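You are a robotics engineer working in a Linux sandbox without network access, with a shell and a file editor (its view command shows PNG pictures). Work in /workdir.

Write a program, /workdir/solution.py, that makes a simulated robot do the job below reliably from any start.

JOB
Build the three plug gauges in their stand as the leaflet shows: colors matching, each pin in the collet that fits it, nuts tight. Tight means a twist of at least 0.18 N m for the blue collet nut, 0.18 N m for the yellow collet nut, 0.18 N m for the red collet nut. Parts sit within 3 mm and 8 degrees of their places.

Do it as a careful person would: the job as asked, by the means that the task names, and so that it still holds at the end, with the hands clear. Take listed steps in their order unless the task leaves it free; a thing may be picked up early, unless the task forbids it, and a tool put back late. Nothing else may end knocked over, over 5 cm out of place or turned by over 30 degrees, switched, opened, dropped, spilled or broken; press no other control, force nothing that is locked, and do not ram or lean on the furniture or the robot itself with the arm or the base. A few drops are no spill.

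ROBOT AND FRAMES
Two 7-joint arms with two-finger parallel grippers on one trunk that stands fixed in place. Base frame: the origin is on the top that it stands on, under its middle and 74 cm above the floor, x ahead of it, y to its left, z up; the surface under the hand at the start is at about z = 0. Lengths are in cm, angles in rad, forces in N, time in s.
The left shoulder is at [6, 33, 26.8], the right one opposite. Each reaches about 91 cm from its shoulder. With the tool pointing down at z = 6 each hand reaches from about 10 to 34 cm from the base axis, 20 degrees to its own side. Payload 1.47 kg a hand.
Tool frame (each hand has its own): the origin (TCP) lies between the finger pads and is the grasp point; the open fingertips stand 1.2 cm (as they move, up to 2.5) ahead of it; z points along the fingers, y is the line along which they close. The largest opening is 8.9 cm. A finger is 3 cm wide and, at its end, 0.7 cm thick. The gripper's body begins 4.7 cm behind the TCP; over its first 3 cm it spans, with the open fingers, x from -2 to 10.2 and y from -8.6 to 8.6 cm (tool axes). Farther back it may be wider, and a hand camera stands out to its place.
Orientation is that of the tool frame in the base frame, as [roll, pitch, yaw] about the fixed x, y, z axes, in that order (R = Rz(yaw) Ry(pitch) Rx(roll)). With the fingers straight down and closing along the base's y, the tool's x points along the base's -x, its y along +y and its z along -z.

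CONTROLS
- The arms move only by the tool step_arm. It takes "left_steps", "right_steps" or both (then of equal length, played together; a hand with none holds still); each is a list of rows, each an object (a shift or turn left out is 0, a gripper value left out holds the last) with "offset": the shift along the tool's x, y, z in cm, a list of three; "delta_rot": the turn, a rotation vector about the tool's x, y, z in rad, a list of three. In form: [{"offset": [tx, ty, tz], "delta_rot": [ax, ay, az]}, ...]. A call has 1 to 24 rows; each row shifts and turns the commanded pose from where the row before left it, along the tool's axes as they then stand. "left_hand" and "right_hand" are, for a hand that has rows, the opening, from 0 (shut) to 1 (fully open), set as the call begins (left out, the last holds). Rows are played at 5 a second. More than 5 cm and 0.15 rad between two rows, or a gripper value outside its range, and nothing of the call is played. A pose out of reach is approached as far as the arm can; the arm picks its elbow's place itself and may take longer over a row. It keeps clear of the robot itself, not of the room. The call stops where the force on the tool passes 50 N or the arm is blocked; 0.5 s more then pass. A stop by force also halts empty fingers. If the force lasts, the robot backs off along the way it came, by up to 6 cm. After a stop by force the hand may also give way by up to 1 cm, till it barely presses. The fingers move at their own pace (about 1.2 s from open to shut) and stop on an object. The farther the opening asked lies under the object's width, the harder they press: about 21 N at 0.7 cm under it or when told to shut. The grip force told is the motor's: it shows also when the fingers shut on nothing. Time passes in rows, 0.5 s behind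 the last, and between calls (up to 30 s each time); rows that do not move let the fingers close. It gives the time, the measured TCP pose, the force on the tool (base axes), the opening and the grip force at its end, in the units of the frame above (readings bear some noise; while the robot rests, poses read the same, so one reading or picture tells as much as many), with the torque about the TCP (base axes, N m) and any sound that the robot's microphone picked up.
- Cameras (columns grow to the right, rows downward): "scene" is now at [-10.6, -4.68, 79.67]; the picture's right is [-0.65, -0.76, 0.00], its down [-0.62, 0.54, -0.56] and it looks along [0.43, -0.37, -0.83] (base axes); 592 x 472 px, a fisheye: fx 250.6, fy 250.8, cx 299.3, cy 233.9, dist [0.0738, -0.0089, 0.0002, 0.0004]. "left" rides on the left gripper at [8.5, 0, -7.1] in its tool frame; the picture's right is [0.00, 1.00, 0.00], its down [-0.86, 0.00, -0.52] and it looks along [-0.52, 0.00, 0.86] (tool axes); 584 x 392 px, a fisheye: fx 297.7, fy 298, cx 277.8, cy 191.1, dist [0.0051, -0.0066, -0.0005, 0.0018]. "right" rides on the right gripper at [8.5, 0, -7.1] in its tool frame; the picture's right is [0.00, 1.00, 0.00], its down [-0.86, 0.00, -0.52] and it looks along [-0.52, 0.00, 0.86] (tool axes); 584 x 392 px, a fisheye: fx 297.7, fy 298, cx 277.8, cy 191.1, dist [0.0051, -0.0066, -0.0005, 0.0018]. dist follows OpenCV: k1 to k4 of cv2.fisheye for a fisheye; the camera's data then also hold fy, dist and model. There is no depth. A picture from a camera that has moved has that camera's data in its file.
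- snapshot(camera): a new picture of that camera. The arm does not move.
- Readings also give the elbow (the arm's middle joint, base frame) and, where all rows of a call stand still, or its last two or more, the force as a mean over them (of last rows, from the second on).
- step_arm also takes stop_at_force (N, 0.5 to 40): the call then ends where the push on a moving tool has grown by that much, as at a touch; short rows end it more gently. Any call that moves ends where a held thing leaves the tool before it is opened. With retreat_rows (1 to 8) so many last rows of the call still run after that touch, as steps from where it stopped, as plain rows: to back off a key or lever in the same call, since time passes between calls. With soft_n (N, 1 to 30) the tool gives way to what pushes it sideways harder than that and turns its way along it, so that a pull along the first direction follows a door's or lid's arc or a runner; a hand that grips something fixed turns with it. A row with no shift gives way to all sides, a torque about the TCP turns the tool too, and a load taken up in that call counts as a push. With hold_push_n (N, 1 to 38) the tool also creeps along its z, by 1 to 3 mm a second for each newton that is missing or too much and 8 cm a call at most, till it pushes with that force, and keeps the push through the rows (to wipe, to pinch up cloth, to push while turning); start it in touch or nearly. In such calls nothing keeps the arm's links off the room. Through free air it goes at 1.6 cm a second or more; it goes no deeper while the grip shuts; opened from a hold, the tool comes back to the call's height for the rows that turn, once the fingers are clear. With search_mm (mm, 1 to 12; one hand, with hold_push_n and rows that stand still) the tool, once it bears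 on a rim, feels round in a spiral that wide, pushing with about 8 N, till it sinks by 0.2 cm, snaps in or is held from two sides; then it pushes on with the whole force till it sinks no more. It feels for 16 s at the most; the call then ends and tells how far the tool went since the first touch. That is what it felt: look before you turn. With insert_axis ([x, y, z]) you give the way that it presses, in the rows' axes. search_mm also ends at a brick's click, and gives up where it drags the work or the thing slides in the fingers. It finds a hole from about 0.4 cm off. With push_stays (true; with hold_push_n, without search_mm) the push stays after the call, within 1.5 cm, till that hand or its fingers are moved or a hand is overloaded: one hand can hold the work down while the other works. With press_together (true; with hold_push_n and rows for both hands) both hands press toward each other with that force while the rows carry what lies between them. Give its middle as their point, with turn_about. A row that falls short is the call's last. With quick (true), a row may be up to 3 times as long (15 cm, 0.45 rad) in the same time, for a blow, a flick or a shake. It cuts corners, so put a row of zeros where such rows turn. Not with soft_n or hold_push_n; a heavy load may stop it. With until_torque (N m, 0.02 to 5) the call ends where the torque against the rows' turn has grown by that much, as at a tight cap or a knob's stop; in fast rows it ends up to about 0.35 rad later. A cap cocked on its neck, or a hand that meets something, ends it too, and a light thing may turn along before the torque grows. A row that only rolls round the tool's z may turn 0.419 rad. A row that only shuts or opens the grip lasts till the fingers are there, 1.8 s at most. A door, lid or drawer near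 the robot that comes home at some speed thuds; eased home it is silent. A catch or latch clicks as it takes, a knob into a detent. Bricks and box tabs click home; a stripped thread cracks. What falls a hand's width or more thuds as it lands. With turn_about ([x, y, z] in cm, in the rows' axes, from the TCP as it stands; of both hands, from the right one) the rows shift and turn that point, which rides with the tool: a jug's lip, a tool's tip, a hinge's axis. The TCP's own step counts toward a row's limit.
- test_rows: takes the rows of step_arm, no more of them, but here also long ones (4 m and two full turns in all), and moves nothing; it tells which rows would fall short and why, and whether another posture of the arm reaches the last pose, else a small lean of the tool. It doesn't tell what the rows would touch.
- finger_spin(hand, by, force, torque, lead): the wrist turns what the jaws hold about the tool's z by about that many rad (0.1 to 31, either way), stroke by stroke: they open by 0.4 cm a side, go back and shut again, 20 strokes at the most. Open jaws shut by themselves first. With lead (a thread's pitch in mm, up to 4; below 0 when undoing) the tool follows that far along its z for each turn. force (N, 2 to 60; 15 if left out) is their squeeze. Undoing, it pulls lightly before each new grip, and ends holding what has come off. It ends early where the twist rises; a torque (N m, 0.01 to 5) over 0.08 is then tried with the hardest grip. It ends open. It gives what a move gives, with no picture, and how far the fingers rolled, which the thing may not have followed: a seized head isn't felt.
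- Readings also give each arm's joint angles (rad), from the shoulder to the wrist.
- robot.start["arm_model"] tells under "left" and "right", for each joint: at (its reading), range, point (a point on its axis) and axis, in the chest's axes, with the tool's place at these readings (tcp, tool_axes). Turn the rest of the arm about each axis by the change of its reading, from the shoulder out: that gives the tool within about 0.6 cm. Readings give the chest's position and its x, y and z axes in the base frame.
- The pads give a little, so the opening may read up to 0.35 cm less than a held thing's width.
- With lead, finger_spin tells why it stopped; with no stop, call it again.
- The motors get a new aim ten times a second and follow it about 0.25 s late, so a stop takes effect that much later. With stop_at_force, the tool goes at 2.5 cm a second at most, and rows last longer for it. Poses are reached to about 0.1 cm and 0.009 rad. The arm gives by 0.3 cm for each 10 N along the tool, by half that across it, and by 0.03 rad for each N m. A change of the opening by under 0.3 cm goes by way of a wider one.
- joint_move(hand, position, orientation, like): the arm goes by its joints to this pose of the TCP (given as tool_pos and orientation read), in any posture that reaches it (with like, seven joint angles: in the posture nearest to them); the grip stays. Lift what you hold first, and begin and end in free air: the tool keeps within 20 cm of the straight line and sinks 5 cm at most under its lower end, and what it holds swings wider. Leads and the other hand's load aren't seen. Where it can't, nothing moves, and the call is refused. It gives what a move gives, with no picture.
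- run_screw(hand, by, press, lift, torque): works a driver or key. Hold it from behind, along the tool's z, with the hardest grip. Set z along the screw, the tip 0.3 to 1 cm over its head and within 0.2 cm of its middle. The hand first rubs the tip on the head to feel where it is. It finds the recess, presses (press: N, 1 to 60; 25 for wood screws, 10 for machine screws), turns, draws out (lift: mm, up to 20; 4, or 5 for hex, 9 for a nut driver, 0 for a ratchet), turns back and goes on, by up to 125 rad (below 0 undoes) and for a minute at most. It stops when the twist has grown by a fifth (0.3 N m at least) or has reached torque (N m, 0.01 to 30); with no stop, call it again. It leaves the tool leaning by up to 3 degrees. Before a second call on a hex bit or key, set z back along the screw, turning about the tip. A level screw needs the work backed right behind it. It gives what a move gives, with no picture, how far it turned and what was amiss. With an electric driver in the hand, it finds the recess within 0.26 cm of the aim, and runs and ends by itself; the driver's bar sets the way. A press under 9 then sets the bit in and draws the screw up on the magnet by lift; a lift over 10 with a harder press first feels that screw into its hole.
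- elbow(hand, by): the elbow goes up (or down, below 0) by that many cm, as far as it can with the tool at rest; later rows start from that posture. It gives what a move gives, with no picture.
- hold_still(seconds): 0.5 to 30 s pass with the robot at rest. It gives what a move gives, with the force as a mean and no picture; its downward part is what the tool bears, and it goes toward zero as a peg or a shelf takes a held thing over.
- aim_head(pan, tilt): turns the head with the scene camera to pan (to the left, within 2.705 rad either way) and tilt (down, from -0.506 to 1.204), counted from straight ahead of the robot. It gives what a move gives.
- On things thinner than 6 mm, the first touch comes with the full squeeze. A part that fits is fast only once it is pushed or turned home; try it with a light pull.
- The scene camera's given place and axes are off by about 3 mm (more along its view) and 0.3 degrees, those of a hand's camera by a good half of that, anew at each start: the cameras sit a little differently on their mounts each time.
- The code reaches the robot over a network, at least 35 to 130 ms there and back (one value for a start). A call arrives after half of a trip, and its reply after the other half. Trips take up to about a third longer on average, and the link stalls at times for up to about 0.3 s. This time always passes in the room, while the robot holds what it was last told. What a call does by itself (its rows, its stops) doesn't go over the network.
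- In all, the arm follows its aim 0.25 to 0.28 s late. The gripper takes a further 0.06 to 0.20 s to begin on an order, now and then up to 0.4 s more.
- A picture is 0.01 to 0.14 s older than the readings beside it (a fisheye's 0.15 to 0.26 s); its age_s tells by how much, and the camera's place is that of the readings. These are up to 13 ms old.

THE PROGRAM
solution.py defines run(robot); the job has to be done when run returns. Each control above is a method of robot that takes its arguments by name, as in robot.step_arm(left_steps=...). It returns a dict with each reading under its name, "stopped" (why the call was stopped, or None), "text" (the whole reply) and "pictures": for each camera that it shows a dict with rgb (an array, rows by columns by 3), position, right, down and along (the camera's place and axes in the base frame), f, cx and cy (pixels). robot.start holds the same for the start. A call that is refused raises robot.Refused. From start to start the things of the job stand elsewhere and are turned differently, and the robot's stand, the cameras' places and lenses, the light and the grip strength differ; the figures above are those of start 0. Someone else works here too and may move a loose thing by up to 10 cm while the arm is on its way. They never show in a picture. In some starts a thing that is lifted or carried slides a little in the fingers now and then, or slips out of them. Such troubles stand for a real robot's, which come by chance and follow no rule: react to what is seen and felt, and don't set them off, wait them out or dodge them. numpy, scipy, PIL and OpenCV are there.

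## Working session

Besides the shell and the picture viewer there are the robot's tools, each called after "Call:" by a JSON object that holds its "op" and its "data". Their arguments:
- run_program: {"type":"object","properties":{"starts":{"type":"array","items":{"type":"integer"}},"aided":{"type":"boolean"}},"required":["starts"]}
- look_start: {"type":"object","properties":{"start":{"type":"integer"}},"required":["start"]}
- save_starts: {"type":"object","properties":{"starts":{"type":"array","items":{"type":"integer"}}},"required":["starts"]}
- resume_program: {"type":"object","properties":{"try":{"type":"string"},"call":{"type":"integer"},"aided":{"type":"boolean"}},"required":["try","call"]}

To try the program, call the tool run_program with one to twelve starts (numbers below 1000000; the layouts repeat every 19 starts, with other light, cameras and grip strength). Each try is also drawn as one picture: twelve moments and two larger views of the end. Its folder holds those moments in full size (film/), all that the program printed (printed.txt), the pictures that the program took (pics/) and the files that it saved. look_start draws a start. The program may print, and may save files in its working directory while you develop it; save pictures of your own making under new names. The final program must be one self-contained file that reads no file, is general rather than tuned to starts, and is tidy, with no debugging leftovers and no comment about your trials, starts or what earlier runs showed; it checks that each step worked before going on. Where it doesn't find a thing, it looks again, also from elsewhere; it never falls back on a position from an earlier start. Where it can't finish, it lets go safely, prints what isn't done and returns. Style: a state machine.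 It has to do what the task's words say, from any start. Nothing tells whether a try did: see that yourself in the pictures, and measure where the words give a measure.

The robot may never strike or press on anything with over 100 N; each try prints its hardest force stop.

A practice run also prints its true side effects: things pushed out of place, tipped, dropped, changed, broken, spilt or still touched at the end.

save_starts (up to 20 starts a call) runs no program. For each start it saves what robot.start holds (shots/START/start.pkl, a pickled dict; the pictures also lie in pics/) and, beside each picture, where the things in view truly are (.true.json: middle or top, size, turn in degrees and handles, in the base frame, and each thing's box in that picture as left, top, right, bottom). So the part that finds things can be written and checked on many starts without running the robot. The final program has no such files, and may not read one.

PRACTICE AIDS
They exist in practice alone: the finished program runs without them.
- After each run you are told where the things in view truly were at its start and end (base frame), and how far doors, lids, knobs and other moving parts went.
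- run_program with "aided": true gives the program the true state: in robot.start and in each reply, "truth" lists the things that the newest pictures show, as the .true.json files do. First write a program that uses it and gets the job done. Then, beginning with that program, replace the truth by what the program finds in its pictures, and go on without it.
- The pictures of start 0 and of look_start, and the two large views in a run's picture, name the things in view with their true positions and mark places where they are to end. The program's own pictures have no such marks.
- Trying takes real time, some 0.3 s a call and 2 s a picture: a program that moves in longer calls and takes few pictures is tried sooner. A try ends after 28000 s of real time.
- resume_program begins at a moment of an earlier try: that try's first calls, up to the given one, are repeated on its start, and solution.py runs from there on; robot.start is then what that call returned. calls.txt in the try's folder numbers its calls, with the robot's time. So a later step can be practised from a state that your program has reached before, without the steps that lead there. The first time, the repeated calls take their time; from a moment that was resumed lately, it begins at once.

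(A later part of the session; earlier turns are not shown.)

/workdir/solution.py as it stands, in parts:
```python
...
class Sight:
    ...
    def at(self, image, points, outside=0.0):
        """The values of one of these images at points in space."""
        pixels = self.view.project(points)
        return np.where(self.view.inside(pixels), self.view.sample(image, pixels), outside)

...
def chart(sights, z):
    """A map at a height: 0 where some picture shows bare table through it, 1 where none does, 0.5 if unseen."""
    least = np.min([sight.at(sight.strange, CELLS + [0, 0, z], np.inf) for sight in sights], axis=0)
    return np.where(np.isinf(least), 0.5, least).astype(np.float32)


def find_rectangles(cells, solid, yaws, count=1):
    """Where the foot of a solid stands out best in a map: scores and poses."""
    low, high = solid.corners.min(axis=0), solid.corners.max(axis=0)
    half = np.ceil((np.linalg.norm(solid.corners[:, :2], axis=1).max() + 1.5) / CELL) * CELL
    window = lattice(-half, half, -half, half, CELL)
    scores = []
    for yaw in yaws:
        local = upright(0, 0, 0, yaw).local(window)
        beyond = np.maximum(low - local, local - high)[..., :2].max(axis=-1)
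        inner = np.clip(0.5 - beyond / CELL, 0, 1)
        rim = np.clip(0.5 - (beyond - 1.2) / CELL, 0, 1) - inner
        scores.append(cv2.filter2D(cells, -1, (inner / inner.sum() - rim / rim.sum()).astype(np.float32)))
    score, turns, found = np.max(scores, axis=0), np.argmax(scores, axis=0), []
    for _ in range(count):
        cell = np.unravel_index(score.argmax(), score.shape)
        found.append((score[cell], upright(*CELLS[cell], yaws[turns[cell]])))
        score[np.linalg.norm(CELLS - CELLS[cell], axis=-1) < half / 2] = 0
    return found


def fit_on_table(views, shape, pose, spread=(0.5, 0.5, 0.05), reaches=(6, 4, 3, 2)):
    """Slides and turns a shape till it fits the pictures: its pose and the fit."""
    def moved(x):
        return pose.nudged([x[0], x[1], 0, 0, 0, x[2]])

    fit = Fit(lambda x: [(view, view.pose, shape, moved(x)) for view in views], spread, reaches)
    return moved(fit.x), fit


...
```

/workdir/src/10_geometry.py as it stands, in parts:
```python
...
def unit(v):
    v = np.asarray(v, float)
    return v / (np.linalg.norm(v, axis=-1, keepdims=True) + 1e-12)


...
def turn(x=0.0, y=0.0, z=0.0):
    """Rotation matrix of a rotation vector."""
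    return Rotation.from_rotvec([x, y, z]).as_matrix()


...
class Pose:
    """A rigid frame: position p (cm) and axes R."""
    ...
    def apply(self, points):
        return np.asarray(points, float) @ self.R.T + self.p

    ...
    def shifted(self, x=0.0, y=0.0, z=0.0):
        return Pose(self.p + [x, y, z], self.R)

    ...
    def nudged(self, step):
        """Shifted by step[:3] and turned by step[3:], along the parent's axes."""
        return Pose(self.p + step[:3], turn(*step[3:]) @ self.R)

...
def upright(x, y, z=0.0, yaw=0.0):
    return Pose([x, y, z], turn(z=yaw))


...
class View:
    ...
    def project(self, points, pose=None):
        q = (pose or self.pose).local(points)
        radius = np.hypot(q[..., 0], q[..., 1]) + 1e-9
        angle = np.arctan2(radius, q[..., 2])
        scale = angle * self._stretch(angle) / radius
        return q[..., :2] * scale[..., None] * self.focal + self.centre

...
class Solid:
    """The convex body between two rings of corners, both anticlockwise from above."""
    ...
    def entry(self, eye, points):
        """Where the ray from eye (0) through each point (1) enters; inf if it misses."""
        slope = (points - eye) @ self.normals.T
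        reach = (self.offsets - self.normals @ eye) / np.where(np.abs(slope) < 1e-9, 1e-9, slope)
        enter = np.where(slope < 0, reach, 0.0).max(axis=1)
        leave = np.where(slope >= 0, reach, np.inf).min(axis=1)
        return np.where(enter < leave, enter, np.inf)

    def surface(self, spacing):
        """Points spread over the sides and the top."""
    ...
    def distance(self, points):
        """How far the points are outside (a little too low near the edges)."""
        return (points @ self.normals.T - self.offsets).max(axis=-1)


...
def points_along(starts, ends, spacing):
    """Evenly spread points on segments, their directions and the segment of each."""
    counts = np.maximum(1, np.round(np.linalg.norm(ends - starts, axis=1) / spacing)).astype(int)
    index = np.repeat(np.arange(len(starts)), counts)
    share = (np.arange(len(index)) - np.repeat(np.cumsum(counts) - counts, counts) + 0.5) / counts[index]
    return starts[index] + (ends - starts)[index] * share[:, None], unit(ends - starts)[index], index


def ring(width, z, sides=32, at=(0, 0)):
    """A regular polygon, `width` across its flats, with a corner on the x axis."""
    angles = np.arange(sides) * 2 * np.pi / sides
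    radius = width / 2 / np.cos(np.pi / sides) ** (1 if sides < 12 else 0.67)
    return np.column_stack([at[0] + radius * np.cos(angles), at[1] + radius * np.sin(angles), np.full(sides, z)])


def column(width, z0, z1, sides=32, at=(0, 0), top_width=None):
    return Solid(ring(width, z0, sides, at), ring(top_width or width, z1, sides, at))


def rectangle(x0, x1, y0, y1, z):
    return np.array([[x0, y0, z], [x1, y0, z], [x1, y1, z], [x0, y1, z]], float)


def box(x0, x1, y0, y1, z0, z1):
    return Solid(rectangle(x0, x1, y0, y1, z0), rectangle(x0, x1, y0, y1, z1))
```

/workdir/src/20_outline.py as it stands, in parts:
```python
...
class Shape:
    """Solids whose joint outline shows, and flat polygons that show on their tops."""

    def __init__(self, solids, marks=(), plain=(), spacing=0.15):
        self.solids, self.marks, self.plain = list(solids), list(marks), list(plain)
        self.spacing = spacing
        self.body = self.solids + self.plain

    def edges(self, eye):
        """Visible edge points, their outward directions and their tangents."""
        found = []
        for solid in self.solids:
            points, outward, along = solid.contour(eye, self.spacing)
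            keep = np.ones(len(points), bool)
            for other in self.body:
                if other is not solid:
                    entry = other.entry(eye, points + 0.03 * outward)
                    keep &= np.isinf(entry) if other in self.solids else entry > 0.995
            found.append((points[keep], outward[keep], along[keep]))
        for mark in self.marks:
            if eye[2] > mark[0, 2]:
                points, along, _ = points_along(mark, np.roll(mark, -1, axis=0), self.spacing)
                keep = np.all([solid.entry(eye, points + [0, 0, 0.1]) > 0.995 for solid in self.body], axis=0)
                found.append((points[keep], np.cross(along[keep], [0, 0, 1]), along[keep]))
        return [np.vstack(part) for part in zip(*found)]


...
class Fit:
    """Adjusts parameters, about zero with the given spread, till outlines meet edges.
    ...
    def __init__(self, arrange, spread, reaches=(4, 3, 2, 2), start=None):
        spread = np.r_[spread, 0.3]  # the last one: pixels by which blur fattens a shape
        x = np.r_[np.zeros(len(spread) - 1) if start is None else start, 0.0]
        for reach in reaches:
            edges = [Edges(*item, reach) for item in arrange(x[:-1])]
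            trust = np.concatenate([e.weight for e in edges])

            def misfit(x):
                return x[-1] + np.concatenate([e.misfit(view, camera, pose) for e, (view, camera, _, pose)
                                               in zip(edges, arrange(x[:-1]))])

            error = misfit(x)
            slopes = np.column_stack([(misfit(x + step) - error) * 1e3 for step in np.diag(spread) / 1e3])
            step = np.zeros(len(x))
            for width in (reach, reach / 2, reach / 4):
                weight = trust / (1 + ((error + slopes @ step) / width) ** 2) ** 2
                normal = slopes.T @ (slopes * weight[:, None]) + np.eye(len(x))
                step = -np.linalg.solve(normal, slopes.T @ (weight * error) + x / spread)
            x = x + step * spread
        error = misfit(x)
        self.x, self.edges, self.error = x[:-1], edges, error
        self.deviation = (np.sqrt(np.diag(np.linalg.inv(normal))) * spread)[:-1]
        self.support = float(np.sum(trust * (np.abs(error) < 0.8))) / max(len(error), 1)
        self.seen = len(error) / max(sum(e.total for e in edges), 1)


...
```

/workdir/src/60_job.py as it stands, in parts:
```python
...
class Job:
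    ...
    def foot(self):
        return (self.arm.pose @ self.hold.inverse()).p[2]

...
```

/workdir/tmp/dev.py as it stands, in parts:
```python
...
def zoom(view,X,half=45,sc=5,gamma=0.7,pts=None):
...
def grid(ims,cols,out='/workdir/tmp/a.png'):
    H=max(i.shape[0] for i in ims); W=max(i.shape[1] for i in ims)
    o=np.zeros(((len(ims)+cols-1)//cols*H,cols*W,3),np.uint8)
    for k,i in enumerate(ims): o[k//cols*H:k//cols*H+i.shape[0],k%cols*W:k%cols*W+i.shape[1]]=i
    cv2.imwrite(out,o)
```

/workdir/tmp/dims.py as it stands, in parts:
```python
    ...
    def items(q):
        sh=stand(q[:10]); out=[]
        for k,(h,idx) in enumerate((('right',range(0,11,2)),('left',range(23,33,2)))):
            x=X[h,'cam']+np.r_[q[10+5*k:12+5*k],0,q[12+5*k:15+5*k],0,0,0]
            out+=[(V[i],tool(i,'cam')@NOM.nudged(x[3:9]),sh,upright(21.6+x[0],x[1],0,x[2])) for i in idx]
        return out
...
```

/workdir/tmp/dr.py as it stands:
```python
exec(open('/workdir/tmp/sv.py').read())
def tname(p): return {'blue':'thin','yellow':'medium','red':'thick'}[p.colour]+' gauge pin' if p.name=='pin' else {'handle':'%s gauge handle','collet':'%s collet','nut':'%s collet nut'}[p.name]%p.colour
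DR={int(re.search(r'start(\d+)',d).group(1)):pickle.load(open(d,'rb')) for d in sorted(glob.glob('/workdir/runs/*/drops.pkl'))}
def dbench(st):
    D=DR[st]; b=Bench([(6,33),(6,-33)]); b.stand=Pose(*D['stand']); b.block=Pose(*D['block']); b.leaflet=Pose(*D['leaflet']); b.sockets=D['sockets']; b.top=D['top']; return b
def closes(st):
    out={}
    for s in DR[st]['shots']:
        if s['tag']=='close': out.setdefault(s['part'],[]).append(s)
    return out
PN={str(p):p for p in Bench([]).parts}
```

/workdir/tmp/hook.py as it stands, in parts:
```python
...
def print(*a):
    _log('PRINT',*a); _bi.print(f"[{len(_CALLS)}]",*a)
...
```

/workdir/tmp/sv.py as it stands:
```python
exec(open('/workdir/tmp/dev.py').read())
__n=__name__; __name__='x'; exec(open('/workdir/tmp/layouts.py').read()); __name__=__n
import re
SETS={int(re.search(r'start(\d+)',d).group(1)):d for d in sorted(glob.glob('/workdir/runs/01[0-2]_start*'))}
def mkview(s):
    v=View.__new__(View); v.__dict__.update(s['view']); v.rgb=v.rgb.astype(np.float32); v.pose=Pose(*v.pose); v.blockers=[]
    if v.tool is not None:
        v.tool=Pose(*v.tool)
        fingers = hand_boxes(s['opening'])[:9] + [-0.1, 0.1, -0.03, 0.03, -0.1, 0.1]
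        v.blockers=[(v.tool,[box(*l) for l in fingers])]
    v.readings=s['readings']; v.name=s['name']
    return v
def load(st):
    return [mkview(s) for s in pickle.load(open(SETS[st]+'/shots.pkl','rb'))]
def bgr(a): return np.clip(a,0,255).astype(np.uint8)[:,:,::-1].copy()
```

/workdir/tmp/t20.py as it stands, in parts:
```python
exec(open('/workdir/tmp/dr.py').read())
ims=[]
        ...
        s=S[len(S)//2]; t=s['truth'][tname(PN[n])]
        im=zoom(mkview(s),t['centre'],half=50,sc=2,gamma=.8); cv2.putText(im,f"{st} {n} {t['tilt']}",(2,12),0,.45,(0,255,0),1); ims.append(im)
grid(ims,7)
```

```bash
cd /workdir && mkdir -p old && cp -r src old/src_v1
python3 - <<'E'
import re
p='/workdir/src/20_outline.py'; s=open(p).read()
s=s.replace('''    """Solids whose joint outline shows, and flat polygons that show on their tops."""
''','''    """Solids whose joint outline shows, and level polygons that show from where they run anticlockwise."""
''')
s=s.replace('''            if eye[2] > mark[0, 2]:
                points, along, _ = points_along(mark, np.roll(mark, -1, axis=0), self.spacing)
                keep = np.all([solid.entry(eye, points + [0, 0, 0.1]) > 0.995 for solid in self.body], axis=0)
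                found.append((points[keep], np.cross(along[keep], [0, 0, 1]), along[keep]))
''','''            normal = unit(np.cross(mark[1] - mark[0], mark[2] - mark[1]))
            if unit(eye - mark[0]) @ normal > 0.2:
                points, along, _ = points_along(mark, np.roll(mark, -1, axis=0), self.spacing)
                keep = np.all([solid.entry(eye, points + 0.1 * normal) > 0.995 for solid in self.body], axis=0)
                found.append((points[keep], np.cross(along[keep], normal), along[keep]))
''')
s=s.replace('''        self.x, self.edges, self.error = x[:-1], edges, error
        self.deviation = (np.sqrt(np.diag(np.linalg.inv(normal))) * spread)[:-1]
''','''        self.x = x[:-1]
''')
open(p,'w').write(s)
E
cat > tmp/t21.py <<'E'
exec(open('/workdir/tmp/dr.py').read())
ims=[]
for st,n in ((47,'blue nut'),(47,'blue collet'),(48,'yellow nut'),(50,'blue nut'),(48,'blue handle'),(50,'red pin')):
    for s in closes(st)[n][:3]:
        t=s['truth'][tname(PN[n])]; big='handle' in n or 'pin' in n
        im=zoom(mkview(s),t['centre'],half=60 if big else 30,sc=2 if big else 4,gamma=.7); cv2.putText(im,f"{st} {n} {t['tilt']}",(2,12),0,.45,(0,255,0),1); ims.append(im)
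grid(ims,6)
E
python3 tmp/t21.py
```

```text
(no output)
```

View /workdir/tmp/a.png

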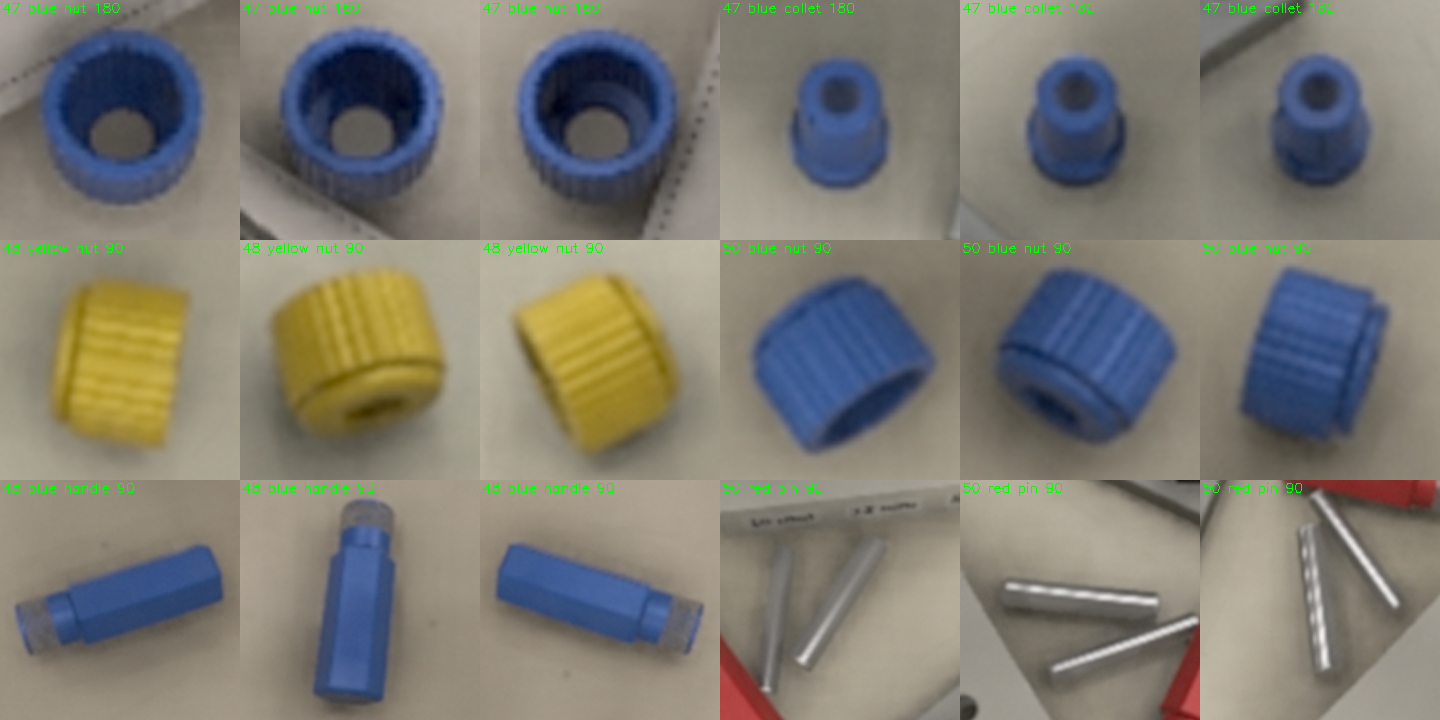

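```bash
cd /workdir && cat > src/00_head.py <<'E'
"""Builds the three plug gauges in their stand, in the order of the leaflet."""

import collections
import copy
import itertools

import cv2
import numpy as np
from scipy import ndimage, spatial
from scipy.spatial.transform import Rotation

E
cat > src/05_const.py <<'E'
BORES = {"blue": 0.8, "yellow": 1.0, "red": 1.2}  # cm, as printed on the stand and the leaflet
TWIST = 0.26      # N m put on a nut; 0.18 is tight
PITCH = 0.15      # cm, of the nuts' thread
NUT_HOME = 8.4    # height of a tight nut's foot

MAX_OPENING = 8.9
WRIST = 24.7      # from the TCP back to the wrist
SHOULDER = 26.8
UPPER_ARM, FOREARM, WRIST_OFFSET = 29.8, 35.1, 7.6
SLACK = 1.8       # by how much the fingers open wider than a part
ROOMY = 2.0       # a gap that is wide enough for any move
LIFT = 3.3        # a part is carried this high, just clear of the small parts, where the way is free
PATIENCE = 10     # setbacks with one part before it is given up
STILL = {"offset": [0.0, 0.0, 0.0]}
E
cat > src/25_things.py <<'E'


# ----------------------------------------------------------------------------
# The things of the job (cm). A part's frame is at its foot, z along its axis.
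# ----------------------------------------------------------------------------

class Part:
    """A part of one gauge: its shape, how it is held, where it goes, and where it is."""

    def __init__(self, colour, name, solids, marks, zone, pinch, mouth, seat, painted=None, sides=0, slope=0.0):
        self.colour, self.name, self.sides = colour, name, sides
        self.tint = "steel" if name == "pin" else colour
        self.shape = Shape(solids, marks, spacing=0.12)
        self.coarse = Shape(solids, spacing=0.3)
        self.paint = Shape(painted or solids, spacing=0.3)
        self.points = np.vstack([solid.surface(0.5) for solid in solids])
        self.corners = np.vstack([solid.corners for solid in solids])
        self.corners[self.corners[:, 2] < 0.15, 2] = 0.0
        self.height = self.corners[:, 2].max()
        self.middle = np.array([0, 0, self.height / 2])
        self.zone = zone    # the stretch of its axis on which the pads bear
        self.pinch = pinch  # and the point on the axis that is best held 1 cm deep in them
        self.mouth = mouth  # the foot's height over the table where it starts to go in
        self.seat = seat    # and where it is home
        self.slope = slope  # of its axis when it lies
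        self.pose = None    # as long as it hasn't been found
        self.doubtful = False  # it has to be looked at from close by before it is taken
        self.seated = self.held = False
        self.leads = []     # places at which to look for it if it is missing
        self.tried = []     # tool poses that have been used on it
        self.setbacks = 0

    def __str__(self):
        return f"{self.colour} {self.name}"

    def width(self, hold):
        """Between the pads of a tool that has this pose in its frame."""
        return np.ptp(self.corners @ hold.R[:, 1])

    def floor(self, pose):
        return pose.apply(self.corners)[:, 2].min()

    def resting(self, axes, spot):
        """Its pose with these axes when it rests with its middle over a spot."""
        pose = Pose(-axes @ self.middle, axes)
        return pose.shifted(*spot).shifted(z=-self.floor(pose))

    def lying(self, heading):
        return turn(z=heading) @ turn(y=np.pi / 2 - self.slope) @ turn(z=np.pi / 2)

    def rests(self):
        """Its axes in all the ways in which it can rest on a level top."""
        headings = np.linspace(0, 2 * np.pi, int(max(16, 4.5 * self.height)), endpoint=False)
        upturned = [] if self.name == "pin" else [turn(y=np.pi)]
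        return [np.eye(3)] + upturned + [self.lying(heading) for heading in headings]

    def aspects(self, pose):
        """The poses that are all the same to it: either end of a lying pin may become its foot."""
        if self.name == "pin" and abs(pose.R[2, 2]) < 0.7:
            return [pose, pose @ Pose(2 * self.middle, turn(x=np.pi))]
        return [pose]


def gauge_parts(colour):
    """The parts of one gauge, in the order in which they go in."""
    bore, grip = BORES[colour], column(2.38, 0.1, 5.85, 6)
    return [Part(colour, "handle", [grip, column(2.28, 5.85, 8.05), column(2.28, 8.05, 8.2, top_width=2.08)],
                 [ring(1.62, 8.13)], zone=(0.2, 5.8), pinch=4.7, mouth=3.8, seat=1.2,
                 painted=[grip, column(2.28, 5.85, 6.7)], sides=6),
            Part(colour, "collet", [column(1.57, 0.08, 2.05), column(2.06, 2.05, 2.87)],
                 [ring(bore + 0.04, 2.81), ring(bore + 0.04, 0.14)[::-1]],
                 zone=(2.05, 2.85), pinch=2.2, mouth=9.4, seat=7.38, slope=0.122),
            Part(colour, "pin", [column(bore, 0.05, PIN_LENGTH)], [],
                 zone=(0.1, 6.25), pinch=5.4, mouth=10.25, seat=7.2),
            Part(colour, "nut", [column(3.14, 0.04, 1.87), column(3.04, 1.87, 2.22, top_width=2.82)],
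                 [ring(bore + 0.3, 2.19), ring(2.4, 0.07)[::-1]], zone=(0.05, 1.85), pinch=1.37, mouth=13.6, seat=8.85)]


PIN_LENGTH = 6.35
SOCKETS = (8.0, 0.0, -8.0)  # along the stand's y; its x points away from the labels
PLATE = box(-4.2, 3.0, -13.2, 13.2, 0.0, 1.2)
STAND = Shape([column(4.0, 1.2, 3.8, 6, at=(0, y)) for y in SOCKETS],
              [rectangle(-3.9, -2.7, y + y0, y + y1, 1.22) for y in SOCKETS for y0, y1 in ((-2.7, 0.9), (0.95, 2.8))],
              plain=[PLATE], spacing=0.3)
SWATCH = box(-3.9, -2.7, 0.95, 2.8, 1.2, 1.22)  # the colour on a label, from its socket

HOLES = (-4.5, 0.0, 4.5)  # along the pin block's x
HOLE_FLOOR = 0.5
BLOCK = box(-7.2, 7.2, -2.5, 2.5, 0.0, 2.6)
LEAFLET = Solid(rectangle(-9.7, 9.7, -21, 21, 0.0), rectangle(-0.3, 0.3, -21, 21, 26.5))
HEAD_POST = [column(10.4, 0, 4.6), column(7.5, 4.6, 9), box(-12, 7.5, -2.7, 2.7, 9, 11.1),
             Solid(ring(4.6, 11, at=(-1.5, 0)), ring(4.6, 60, at=(-12.5, 0)))]
ARM_BASE = [column(12.8, 0, 2), column(10, 2, 17), column(13, 17, 33)]


def block_shape(holes):
    """The pin block with pins in it; holes tells the hole of each pin by its colour."""
    pins = [column(BORES[colour], 2.6, HOLE_FLOOR + PIN_LENGTH, at=(x, 0)) for colour, x in holes.items()]
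    return Shape(pins, [BLOCK.corners[4:]], plain=[BLOCK], spacing=0.2)
E
cat > src/35_sight.py <<'E'


# ----------------------------------------------------------------------------
# Reading pictures: colours against the table top, footprints and parts
# ----------------------------------------------------------------------------

def lattice(x0, x1, y0, y1, step):
    x, y = np.meshgrid(np.arange(x0, x1 + 1e-6, step), np.arange(y0, y1 + 1e-6, step), indexing="ij")
    return np.stack([x, y, np.zeros_like(x)], axis=-1)


def around(reach):
    """Level shifts of up to this reach."""
    return lattice(-reach, reach, -reach, reach, reach / 5).reshape(-1, 3)


CELL = 0.4
CELLS = lattice(-16, 76, -88, 88, CELL)


class Sight:
    """What a picture shows pixel by pixel: the tints of the parts, and what is not bare table."""

    def __init__(self, view):
        self.view = view
        smooth = cv2.GaussianBlur(view.rgb, (0, 0), 0.6)
        pixels = view.project(lattice(0, 50, -55, 55, 1.5).reshape(-1, 3))
        pixels = pixels[view.inside(pixels)]
        if len(pixels) < 50:
            pixels = view.centre + lattice(-150, 150, -150, 50, 10)[..., :2].reshape(-1, 2)
        sample = view.sample(smooth, pixels) + 1
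        sample = sample[sample[:, 1] >= 0.6 * np.percentile(sample[:, 1], 75)]
        table = np.median(sample[:, 1]) * np.median(sample / sample[:, 1:2], axis=0)
        level = np.log(smooth / table.astype(np.float32) + 0.06)
        red, blue, light = level[..., 0] - level[..., 1], level[..., 2] - level[..., 1], level[..., 1]
        strange = np.maximum.reduce([blue - red / 2, np.abs(red) / 2, -blue / 4]) + np.maximum(-light - 0.6, 0)
        self.strange = ndimage.grey_closing(np.clip((strange - 0.01) / 0.05, 0, 1), 3)
        shares = {"red": np.minimum(red, 0.6 + 2 * blue) / 0.6, "yellow": np.minimum(-blue, 0.8 - red) / 0.5,
                  "blue": np.minimum(blue - red - 0.15, 2 * blue - 0.2) / 0.45}
        self.tints = {name: np.clip(2 * share - 0.5, 0, 1) for name, share in shares.items()}
        other = ndimage.grey_dilation(np.maximum.reduce([light < -1.1, *self.tints.values()]), 5)
        self.tints["steel"] = self.strange * (1 - other)

    def afresh(self):
        """A copy from which things can be struck."""
        sight = copy.copy(self)
        sight.tints = {name: image.copy() for name, image in self.tints.items()}
        return sight

    def at(self, image, points, outside=0.0):
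        """The values of one of these images at points in space."""
        pixels = self.view.project(points)
        return np.where(self.view.inside(pixels), self.view.sample(image, pixels), outside)

    def strike(self, tints, solids, pose):
        """Takes a thing that is accounted for out of the pictures of these tints."""
        mask = np.zeros(self.strange.shape, np.uint8)
        for solid in solids:
            points = pose.apply(np.vstack([solid.corners, points_along(solid.starts, solid.ends, 3.0)[0]]))
            points = points[unit(self.view.pose.local(points))[:, 2] > 0.3]
            if len(points) > 2:
                cv2.fillConvexPoly(mask, cv2.convexHull(np.round(self.view.project(points)).astype(np.int32)), 1)
        free = 1 - cv2.dilate(mask, np.ones((5, 5), np.uint8))
        for tint in tints:
            self.tints[tint] *= free

    def match(self, part, pose, shifts):
        """For a part at each shift: how well its tint fills its outline and no more, and how much is in sight."""
        view, eye = self.view, pose.local(self.view.pose.p)
        middle = pose.apply(part.middle)
        moves = view.project(middle + shifts[:, None]) - view.project(middle)
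        shares = []
        for shape, margin in ((part.paint, -0.3), (part.coarse, 0.35)):
            points, outward, _ = shape.edges(eye)
            pixels = view.project(pose.apply(points + margin * outward)) + moves
            inside, tinted = view.inside(pixels), view.sample(self.tints[part.tint], pixels)
            told = np.minimum(1 - view.sample(self.strange, pixels) + tinted, 1)
            shares.append((np.mean(inside * tinted, axis=1), np.mean(inside * told, axis=1)))
        (within, seen), (beyond, seen_beyond) = shares
        return within / np.maximum(seen, 0.75) - beyond / np.maximum(seen_beyond, 0.75), seen


def rate(sights, part, pose, shifts):
    """The shift at which a part fits all the pictures best: its score (to 1), its share in sight, its pose."""
    middle = pose.apply(part.middle)
    sights = [sight for sight in sights if sight.view.inside(sight.view.project(middle), -20)]
    if not sights:
        return 0.0, 0.0, pose
    scores, seen = np.transpose([sight.match(part, pose, shifts) for sight in sights], (1, 0, 2))
    weights = seen ** 2 / [[np.linalg.norm(sight.view.pose.p - middle)] for sight in sights] + 1e-9
    score = np.average(scores, axis=0, weights=weights)
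    best = np.argmax(score - 0.01 * np.linalg.norm(shifts, axis=1))
    return score[best], seen[:, best].max(), pose.shifted(*shifts[best])


def chart(sights, z):
    """A map at a height: 0 where some picture shows bare table through it, 1 where none does, 0.5 if unseen."""
    least = np.min([sight.at(sight.strange, CELLS + [0, 0, z], np.inf) for sight in sights], axis=0)
    return np.where(np.isinf(least), 0.5, least).astype(np.float32)


def find_rectangles(cells, solid, yaws, count=1):
    """Where the foot of a solid stands out best in a map: scores and poses."""
    low, high = solid.corners.min(axis=0), solid.corners.max(axis=0)
    half = np.ceil((np.linalg.norm(solid.corners[:, :2], axis=1).max() + 1.5) / CELL) * CELL
    window = lattice(-half, half, -half, half, CELL)
    scores = []
    for yaw in yaws:
        local = upright(0, 0, 0, yaw).local(window)
        beyond = np.maximum(low - local, local - high)[..., :2].max(axis=-1)
        inner = np.clip(0.5 - beyond / CELL, 0, 1)
        rim = np.clip(0.5 - (beyond - 1.2) / CELL, 0, 1) - inner
        scores.append(cv2.filter2D(cells, -1, (inner / inner.sum() - rim / rim.sum()).astype(np.float32)))
    score, turns, found = np.max(scores, axis=0), np.argmax(scores, axis=0), []
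    for _ in range(count):
        cell = np.unravel_index(score.argmax(), score.shape)
        found.append((score[cell], upright(*CELLS[cell], yaws[turns[cell]])))
        score[np.linalg.norm(CELLS - CELLS[cell], axis=-1) < half / 2] = 0
    return found


def fit_on_table(views, shape, pose, spread=(0.5, 0.5, 0.05), reaches=(6, 4, 3, 2)):
    """Slides and turns a shape till it fits the pictures: its pose and the fit."""
    def moved(x):
        return pose.nudged([x[0], x[1], 0, 0, 0, x[2]])

    fit = Fit(lambda x: [(view, view.pose, shape, moved(x)) for view in views], spread, reaches)
    return moved(fit.x), fit


def fit_in_space(views, part, pose):
    """Shifts and turns a part every way till it fits pictures from several sides: its pose and the fit."""
    def moved(x):
        return (pose @ Pose(part.middle)).nudged(x) @ Pose(-part.middle)

    fit = Fit(lambda x: [(view, view.pose, part.shape, moved(x)) for view in views],
              [0.3, 0.3, 0.1, 0.03, 0.03, 0.15], (5, 4, 3, 2, 2))
    return moved(fit.x), fit
E
cat > src/40_bench.py <<'E'


# ----------------------------------------------------------------------------
# What is known of the table and the things on it
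# ----------------------------------------------------------------------------

class Bench:
    """The places of all things, kept up to date from pictures."""

    def __init__(self, bases):
        self.parts = [part for step in zip(*map(gauge_parts, BORES)) for part in step]
        self.robot = [(Pose(), HEAD_POST)] + [(upright(*base), ARM_BASE) for base in bases]
        self.stand = self.block = self.leaflet = self.top = None
        self.sockets = {}  # colour: y on the stand
        self.holes = {}    # colour of a pin that is in the block: x of its hole
        self.clutter = np.zeros((0, 3))
        self.surfaces = {}

    def socket(self, colour, z=0.0):
        return self.stand @ Pose([0, self.sockets[colour], z])

    def gauge(self, colour):
        """The parts of one gauge, in the order in which they go in."""
        return [part for part in self.parts if part.colour == colour]

    def in_block(self, part):
        return part.name == "pin" and (self.block is None or part.colour in self.holes)

    def furniture(self):
        """All that isn't a part, as poses with solids."""
        things = [(self.stand, STAND.body), (self.block, [BLOCK]), (self.leaflet, [LEAFLET])]
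        return self.robot + [(pose, solids) for pose, solids in things if pose is not None]

    def under(self, points, things, margin):
        """Which places on the table lie under or beside these things."""
        return np.any([solid.distance(pose.local(points * [1, 1, 0] + [0, 0, 0.1])) < margin
                       for pose, solids in things for solid in solids[-1:] + solids[:1]], axis=0)

    def obstacles(self, without=()):
        """Points on everything that a hand could hit."""
        clouds = [self.clutter]
        for pose, solids in self.furniture():
            for solid in solids:
                if solid not in self.surfaces:
                    self.surfaces[solid] = solid.surface(0.6 if solid.corners[:, 2].max() < 12 else 1.2)
                clouds.append(pose.apply(self.surfaces[solid]))
        clouds += [part.pose.apply(part.points) for part in self.parts
                   if part.pose is not None and not part.held and part not in without]
        return np.vstack(clouds)

    def built(self, parts):
        """Points on these parts as they will stand in the gauges."""
        return np.vstack([np.zeros((0, 3))] + [self.socket(part.colour, part.seat).apply(part.points) for part in parts])

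    def free_spots(self, part, count):
        """Open places on the table, near a part and near its socket, each with its cost."""
        places = CELLS[::5, ::5][ndimage.binary_erosion(self.top, iterations=25)[::5, ::5]]
        things = np.vstack([self.obstacles(without=[part]), self.built(self.parts)])
        room = spatial.cKDTree(things[:, :2]).query(places[:, :2])[0]
        costs = np.maximum(11 - room, 0) + sum(np.linalg.norm(places - point, axis=1) / 15
                                               for point in (part.pose.p, self.socket(part.colour).p))
        spots = []
        for index in np.argsort(costs)[:np.sum(room > 5)]:
            if len(spots) < count and all(np.linalg.norm(places[index] - spot) > 8 for _, spot in spots):
                spots.append((costs[index], places[index]))
        return spots

    # ---- from the pictures of a survey

    def map_table(self, sights):
        """Finds the table top and all that stands on it; returns the parts that the pictures show."""
        ground = chart(sights, 0.0)
        patches, count = ndimage.label(ndimage.binary_opening(ground < 0.3, np.ones((7, 7))))
        if not count:
            return []
        bare = patches == 1 + np.argmax(np.bincount(patches.ravel())[1:])
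        hull = cv2.convexHull(cv2.findNonZero(bare.astype(np.uint8)))
        self.top = cv2.fillConvexPoly(np.zeros(bare.shape, np.uint8), hull, 1) > 0
        facing = np.radians(np.arange(-44, 45, 2))
        if self.stand is None and not self.find_stand(sights, facing):
            return []
        score, pose = find_rectangles(np.where(self.top, ground, np.float32(0.5)), LEAFLET, facing)[0]
        self.leaflet = pose if score > 0.33 else self.leaflet
        shown = [self.gauge(colour)[2] for colour in self.holes] if self.find_block(sights) else []
        shown += self.find_parts(sights)
        self.find_clutter(sights, ground)
        return shown

    def find_stand(self, sights, yaws):
        """Finds the stand, and which socket has which colour; tells whether it did."""
        score, pose = find_rectangles(chart(sights, 1.2) * self.top, PLATE, yaws)[0]
        if score < 0.6:
            return False
        pose, _ = fit_on_table([sight.view for sight in sights], STAND, pose)
        patch = SWATCH.corners.mean(axis=0) + lattice(-0.3, 0.3, -0.6, 0.6, 0.3)
        shown = {(colour, y): max(sight.at(sight.tints[colour], pose.apply(patch + [0, y, 0])).mean() for sight in sights)
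                 for colour in BORES for y in SOCKETS}
        order = max(itertools.permutations(SOCKETS), key=lambda order: sum(shown[pair] for pair in zip(BORES, order)))
        if sorted(shown[pair] for pair in zip(BORES, order))[1] > 0.3:
            self.stand, self.sockets = pose, dict(zip(BORES, order))
        return self.stand is not None

    def find_clutter(self, sights, ground):
        """Whatever else stands on the table, as the points through which no picture shows the top."""
        known = self.under(CELLS, self.furniture(), 3.0) | (CELLS[..., 0] < 8)
        known |= ~ndimage.binary_erosion(self.top, iterations=5)
        for part in self.parts:
            if part.pose is not None:
                for end in part.pose.apply([[0, 0, 0], part.middle, 2 * part.middle]):
                    known |= np.linalg.norm(CELLS - end * [1, 1, 0], axis=-1) < 3.5
        feet = ndimage.binary_opening((ground > 0.55) & ~known, np.ones((5, 5)))
        near = ndimage.binary_dilation(feet, iterations=14) & self.top & ~known
        self.clutter = np.zeros((0, 3))
        for z in (1.0, 3.5, 6.0, 9.0):
            filled = ndimage.binary_dilation(ndimage.binary_opening((chart(sights, z) > 0.5) & near), iterations=3)
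            self.clutter = np.vstack([self.clutter, CELLS[::3, ::3][filled[::3, ::3]] + [0, 0, z + 1]])

    # ---- from any pictures

    def find_block(self, sights):
        """Finds the pin block again, and which pin is in which hole; tells whether it is in sight."""
        views = [sight.view for sight in sights]
        guesses = [] if self.block is None else [self.block]
        if not guesses or self.fit_block(views, self.block, self.holes)[0] < 0.6:
            cells = np.where(self.top, chart(sights, 2.6), np.float32(0))
            found = find_rectangles(cells, BLOCK, np.radians(np.arange(-180, 0, 4)), 3)
            guesses += [pose for score, pose in found if score > 0.5]
        if not guesses:
            return False
        support, pose = max((self.fit_block(views, guess, {}) for guess in guesses), key=lambda fit: fit[0])
        if support < 0.45:
            return False
        if self.block is None:
            self.holes = dict(zip(BORES, HOLES))
        elif np.cos(pose.yaw - self.block.yaw) < 0:
            pose = pose @ upright(0, 0, 0, np.pi)
        orders = [dict(zip(self.holes, order)) for order in itertools.permutations(self.holes.values())]
        fits = [self.fit_block(views, pose, holes, (2, 2)) for holes in orders]
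        best = int(np.argmax([fit[0] for fit in fits]))
        self.block, self.holes = fits[best][1], orders[best]
        for colour, x in self.holes.items():
            self.gauge(colour)[2].pose = self.block @ Pose([x, 0, HOLE_FLOOR])
        return True

    @staticmethod
    def fit_block(views, pose, holes, reaches=(9, 6, 4, 2, 2)):
        """The best fit of the block in any one of the views: its support and the pose."""
        fits = [fit_on_table([view], block_shape(holes), pose, reaches=reaches) for view in views
                if view.inside(view.project(pose.apply([0, 0, 2.6])))]
        return max(((fit.support * min(fit.seen / 0.8, 1), pose) for pose, fit in fits),
                   key=lambda fit: fit[0], default=(0.0, pose))

    def unexplained(self, sights, parts):
        """The sights with the furniture and these parts struck from them."""
        sights = [sight.afresh() for sight in sights]
        for sight in sights:
            for pose, solids in self.furniture() + sight.view.blockers:
                sight.strike(sight.tints if solids == [LEAFLET] else ["steel"], solids, pose)
            for colour in BORES:
                sight.strike([colour], [SWATCH], self.socket(colour))
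            for part in parts:
                sight.strike({part.tint, "steel"}, part.shape.solids, part.pose)
        return sights

    def find_parts(self, sights):
        """Confirms the loose parts, and finds anew those that have left their places; returns all that are shown."""
        shown = [part for part in self.parts if part.seated or part.held]
        boxed = [part for part in self.parts if self.in_block(part)]
        sights = self.unexplained(sights, shown + [part for part in boxed if part.pose is not None])

        def accept(part, pose):
            part.pose = pose
            shown.append(part)
            for sight in sights:
                sight.strike({part.tint, "steel"}, part.shape.solids, pose)

        lost = []
        for part in sorted(self.parts, key=lambda part: -len(part.points)):
            if part not in shown + boxed:
                score, seen, pose = (0, 1, None) if part.pose is None else rate(sights, part, part.pose, around(1.0))
                if score > 0.6:
                    accept(part, pose)
                elif seen > 0.7:
                    lost.append(part)
        for standing, enough in ((True, 0.72), (False, 0.55)):
            for tint in (*BORES, "steel"):
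                while any(part.tint == tint for part in lost):
                    spots = self.spots(sights, tint)
                    found = [(*guess, part) for part in lost if part.tint == tint for spot in spots
                             for guess in self.guesses(sights, part, spot, part.rests()[:1 if standing else None])[:1]]
                    score, pose, part = max(found, key=lambda item: item[0], default=(0, None, None))
                    if score < enough:
                        break
                    part.doubtful |= not standing
                    accept(part, pose)
                    lost.remove(part)
        for part in lost:
            part.doubtful = True
        return shown

    def spots(self, sights, tint):
        """The patches of the table, the stand and the block over which the pictures agree on a tint."""
        floors = CELLS.copy()
        for pose, solid in ((self.stand, PLATE), (self.block, BLOCK)):
            if pose is not None:
                floors[self.under(CELLS, [(pose, [solid])], 0.0), 2] = solid.corners[:, 2].max()
        points = floors + [0, 0, 0.5 if tint == "steel" else 1.1]
        tinted = sum(sight.at(sight.tints[tint], points) for sight in sights)
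        bare = sum(1 - sight.at(sight.strange, points, 1.0) for sight in sights)
        patches, count = ndimage.label(ndimage.binary_dilation((tinted > bare + 0.5) & self.top))
        return [floors[patches == k] for k in range(1, count + 1) if 14 <= np.sum(patches == k) <= 500]

    @staticmethod
    def guesses(sights, part, spot, rests):
        """How well a part fits a spot in each of these rests, the best first: score and pose."""
        middle, found = spot[len(spot) // 2], []
        for axes in rests:
            score, _, pose = rate(sights, part, part.resting(axes, middle), spot - middle)
            if score > 0.35:
                score, _, pose = rate(sights, part, pose, around(0.6))
                found.append((score, pose))
        return sorted(found, key=lambda item: -item[0])
E
cat > tmp/t22.py <<'E'
exec(open('/workdir/tmp/dr.py').read())
import time
_r=Bench.guesses
for st in SETS:
    V=load(st)[:5]; T=L[st%19]; t0=time.time()
    S=[Sight(v) for v in V]
    b=Bench([(6,33),(6,-33)]); b.map_table(S); t1=time.time()-t0
    P=[p for p in b.parts if p.name!='pin']
    e=[np.nan if p.pose is None else np.linalg.norm(p.pose.apply(p.middle)[:2]-T[tname(p)]['centre'][:2]) for p in P]
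    U=b.unexplained(S,[])
    sc=[np.nan if p.pose is None else rate(U,p,p.pose,around(.5))[0] for p in P]
    print(st,np.round(e,1),np.round(sc,2),''.join('D' if p.doubtful else '.' for p in P),len(b.clutter),f'{t1:.1f}s',[len(b.spots(U,t)) for t in(*BORES,'steel')])
E
python3 tmp/t22.py
```

```text
0 [0.3 0.3 0.1 0.2 0.3 0.2 0.2 0.2 0.3] [0.92 0.93 0.96 0.99 0.97 0.98 0.98 0.94 0.96] ......... 1207 5.3s [7, 4, 4, 10]
1 [0.3 0.2 0.2 0.1 0.2 0.1 0.3 0.2 0.1] [0.77 0.78 0.73 0.84 0.88 0.85 0.96 0.81 0.88] ......... 1451 4.6s [12, 8, 4, 18]
11 [0.2 0.3 0.4 0.2 0.1 0.1 0.1 0.2 0.2] [0.9  0.8  0.89 0.89 0.89 0.99 0.88 0.75 0.8 ] ......... 1183 4.1s [8, 6, 4, 11]
14 [0.3 0.2 0.3 0.3 0.3 0.3 0.4 0.2 0.2] [0.92 0.84 0.97 0.91 0.84 0.95 0.95 0.88 0.89] ......... 1007 6.3s [11, 6, 4, 9]
21 [0.2 0.2 0.2 0.  0.1 0.1 0.  0.1 0.1] [0.9  0.93 0.94 0.93 0.9  0.94 0.99 0.96 0.97] ......... 1824 4.3s [7, 6, 4, 15]
22 [0.2 0.2 0.5 0.1 0.  0.1 0.1 0.1 0. ] [0.81 0.9  0.74 0.94 0.78 0.83 0.95 0.88 0.95] .......D. 1017 5.6s [8, 7, 4, 11]
24 [0.2 0.4 0.4 0.3 0.3 0.3 0.3 0.3 0.2] [0.96 0.87 0.83 0.93 0.76 0.92 0.9  0.82 0.91] ......... 2110 5.0s [9, 7, 4, 17]
26 [0.1 0.2 0.3 0.1 0.2 0.1 0.2 0.2 0.3] [0.93 0.81 0.97 0.93 0.87 0.89 0.96 0.86 0.87] ......... 1109 4.8s [6, 5, 4, 16]
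29 [0.1 0.2 0.1 0.2 0.1 0.1 0.2 0.  0.3] [0.97 0.84 0.94 0.97 0.91 0.98 0.95 0.9  0.88] ......... 1138 4.8s [8, 6, 4, 14]
32 [0.2 0.2 0.2 0.1 0.1 0.2 0.3 0.2 0. ] [0.97 0.87 0.94 0.97 0.9  0.97 0.94 0.93 0.97] ......... 883 5.1s [8, 5, 4, 12]
34 [0.3 0.1 0.1 0.1 0.1 0.2 0.2 0.1 0.1] [0.86 0.91 0.95 0.96 0.92 0.97 0.93 0.96 0.99] ......... 1126 4.1s [8, 5, 4, 15]
4 [0.2 0.4 0.4 0.2 0.2 0.3 0.3 0.2 0.2] [0.96 0.93 0.89 0.96 0.9  0.96 0.96 0.92 0.97] ......... 937 4.1s [11, 6, 4, 12]
6 [0.1 0.1 0.1 0.1 0.1 0.2 0.3 0.2 0.3] [0.83 0.81 0.89 0.72 0.87 0.88 0.82 0.8  0.78] .......D. 886 5.5s [10, 15, 4, 13]
8 [0.2 0.2 0.2 0.1 0.1 0.1 0.2 0.1 0.3] [1.   0.96 0.96 0.98 0.96 0.97 0.93 0.95 0.99] ......... 1088 4.4s [8, 5, 4, 8]
12 [0.1 0.6 0.1 0.1 0.1 0.1 0.1 0.1 0. ] [0.92 0.83 0.94 0.96 0.88 0.92 0.94 0.86 0.92] ......... 1166 6.3s [9, 6, 4, 20]
16 [0.  0.2 0.2 0.1 0.2 0.1 0.2 0.  0. ] [0.91 0.88 0.94 0.96 0.92 0.95 0.97 0.9  0.94] ......... 1945 4.8s [6, 6, 4, 11]
18 [0.2 0.1 0.1 0.2 0.1 0.  0.4 0.3 0.1] [0.96 0.91 0.94 0.96 0.94 0.96 0.86 0.82 0.86] ......... 1098 4.6s [9, 7, 4, 14]
28 [0.1 0.4 0.4 0.3 0.3 0.2 0.1 0.2 0.1] [0.9  0.75 0.8  0.85 0.78 0.84 0.85 0.84 0.89] ......... 855 4.6s [8, 4, 4, 6]
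36 [0.2 0.1 0.1 0.3 0.1 0.  0.2 0.1 0.1] [0.92 0.9  0.9  0.98 0.9  0.94 0.97 0.92 0.94] ......... 1521 4.7s [8, 6, 4, 22]
```

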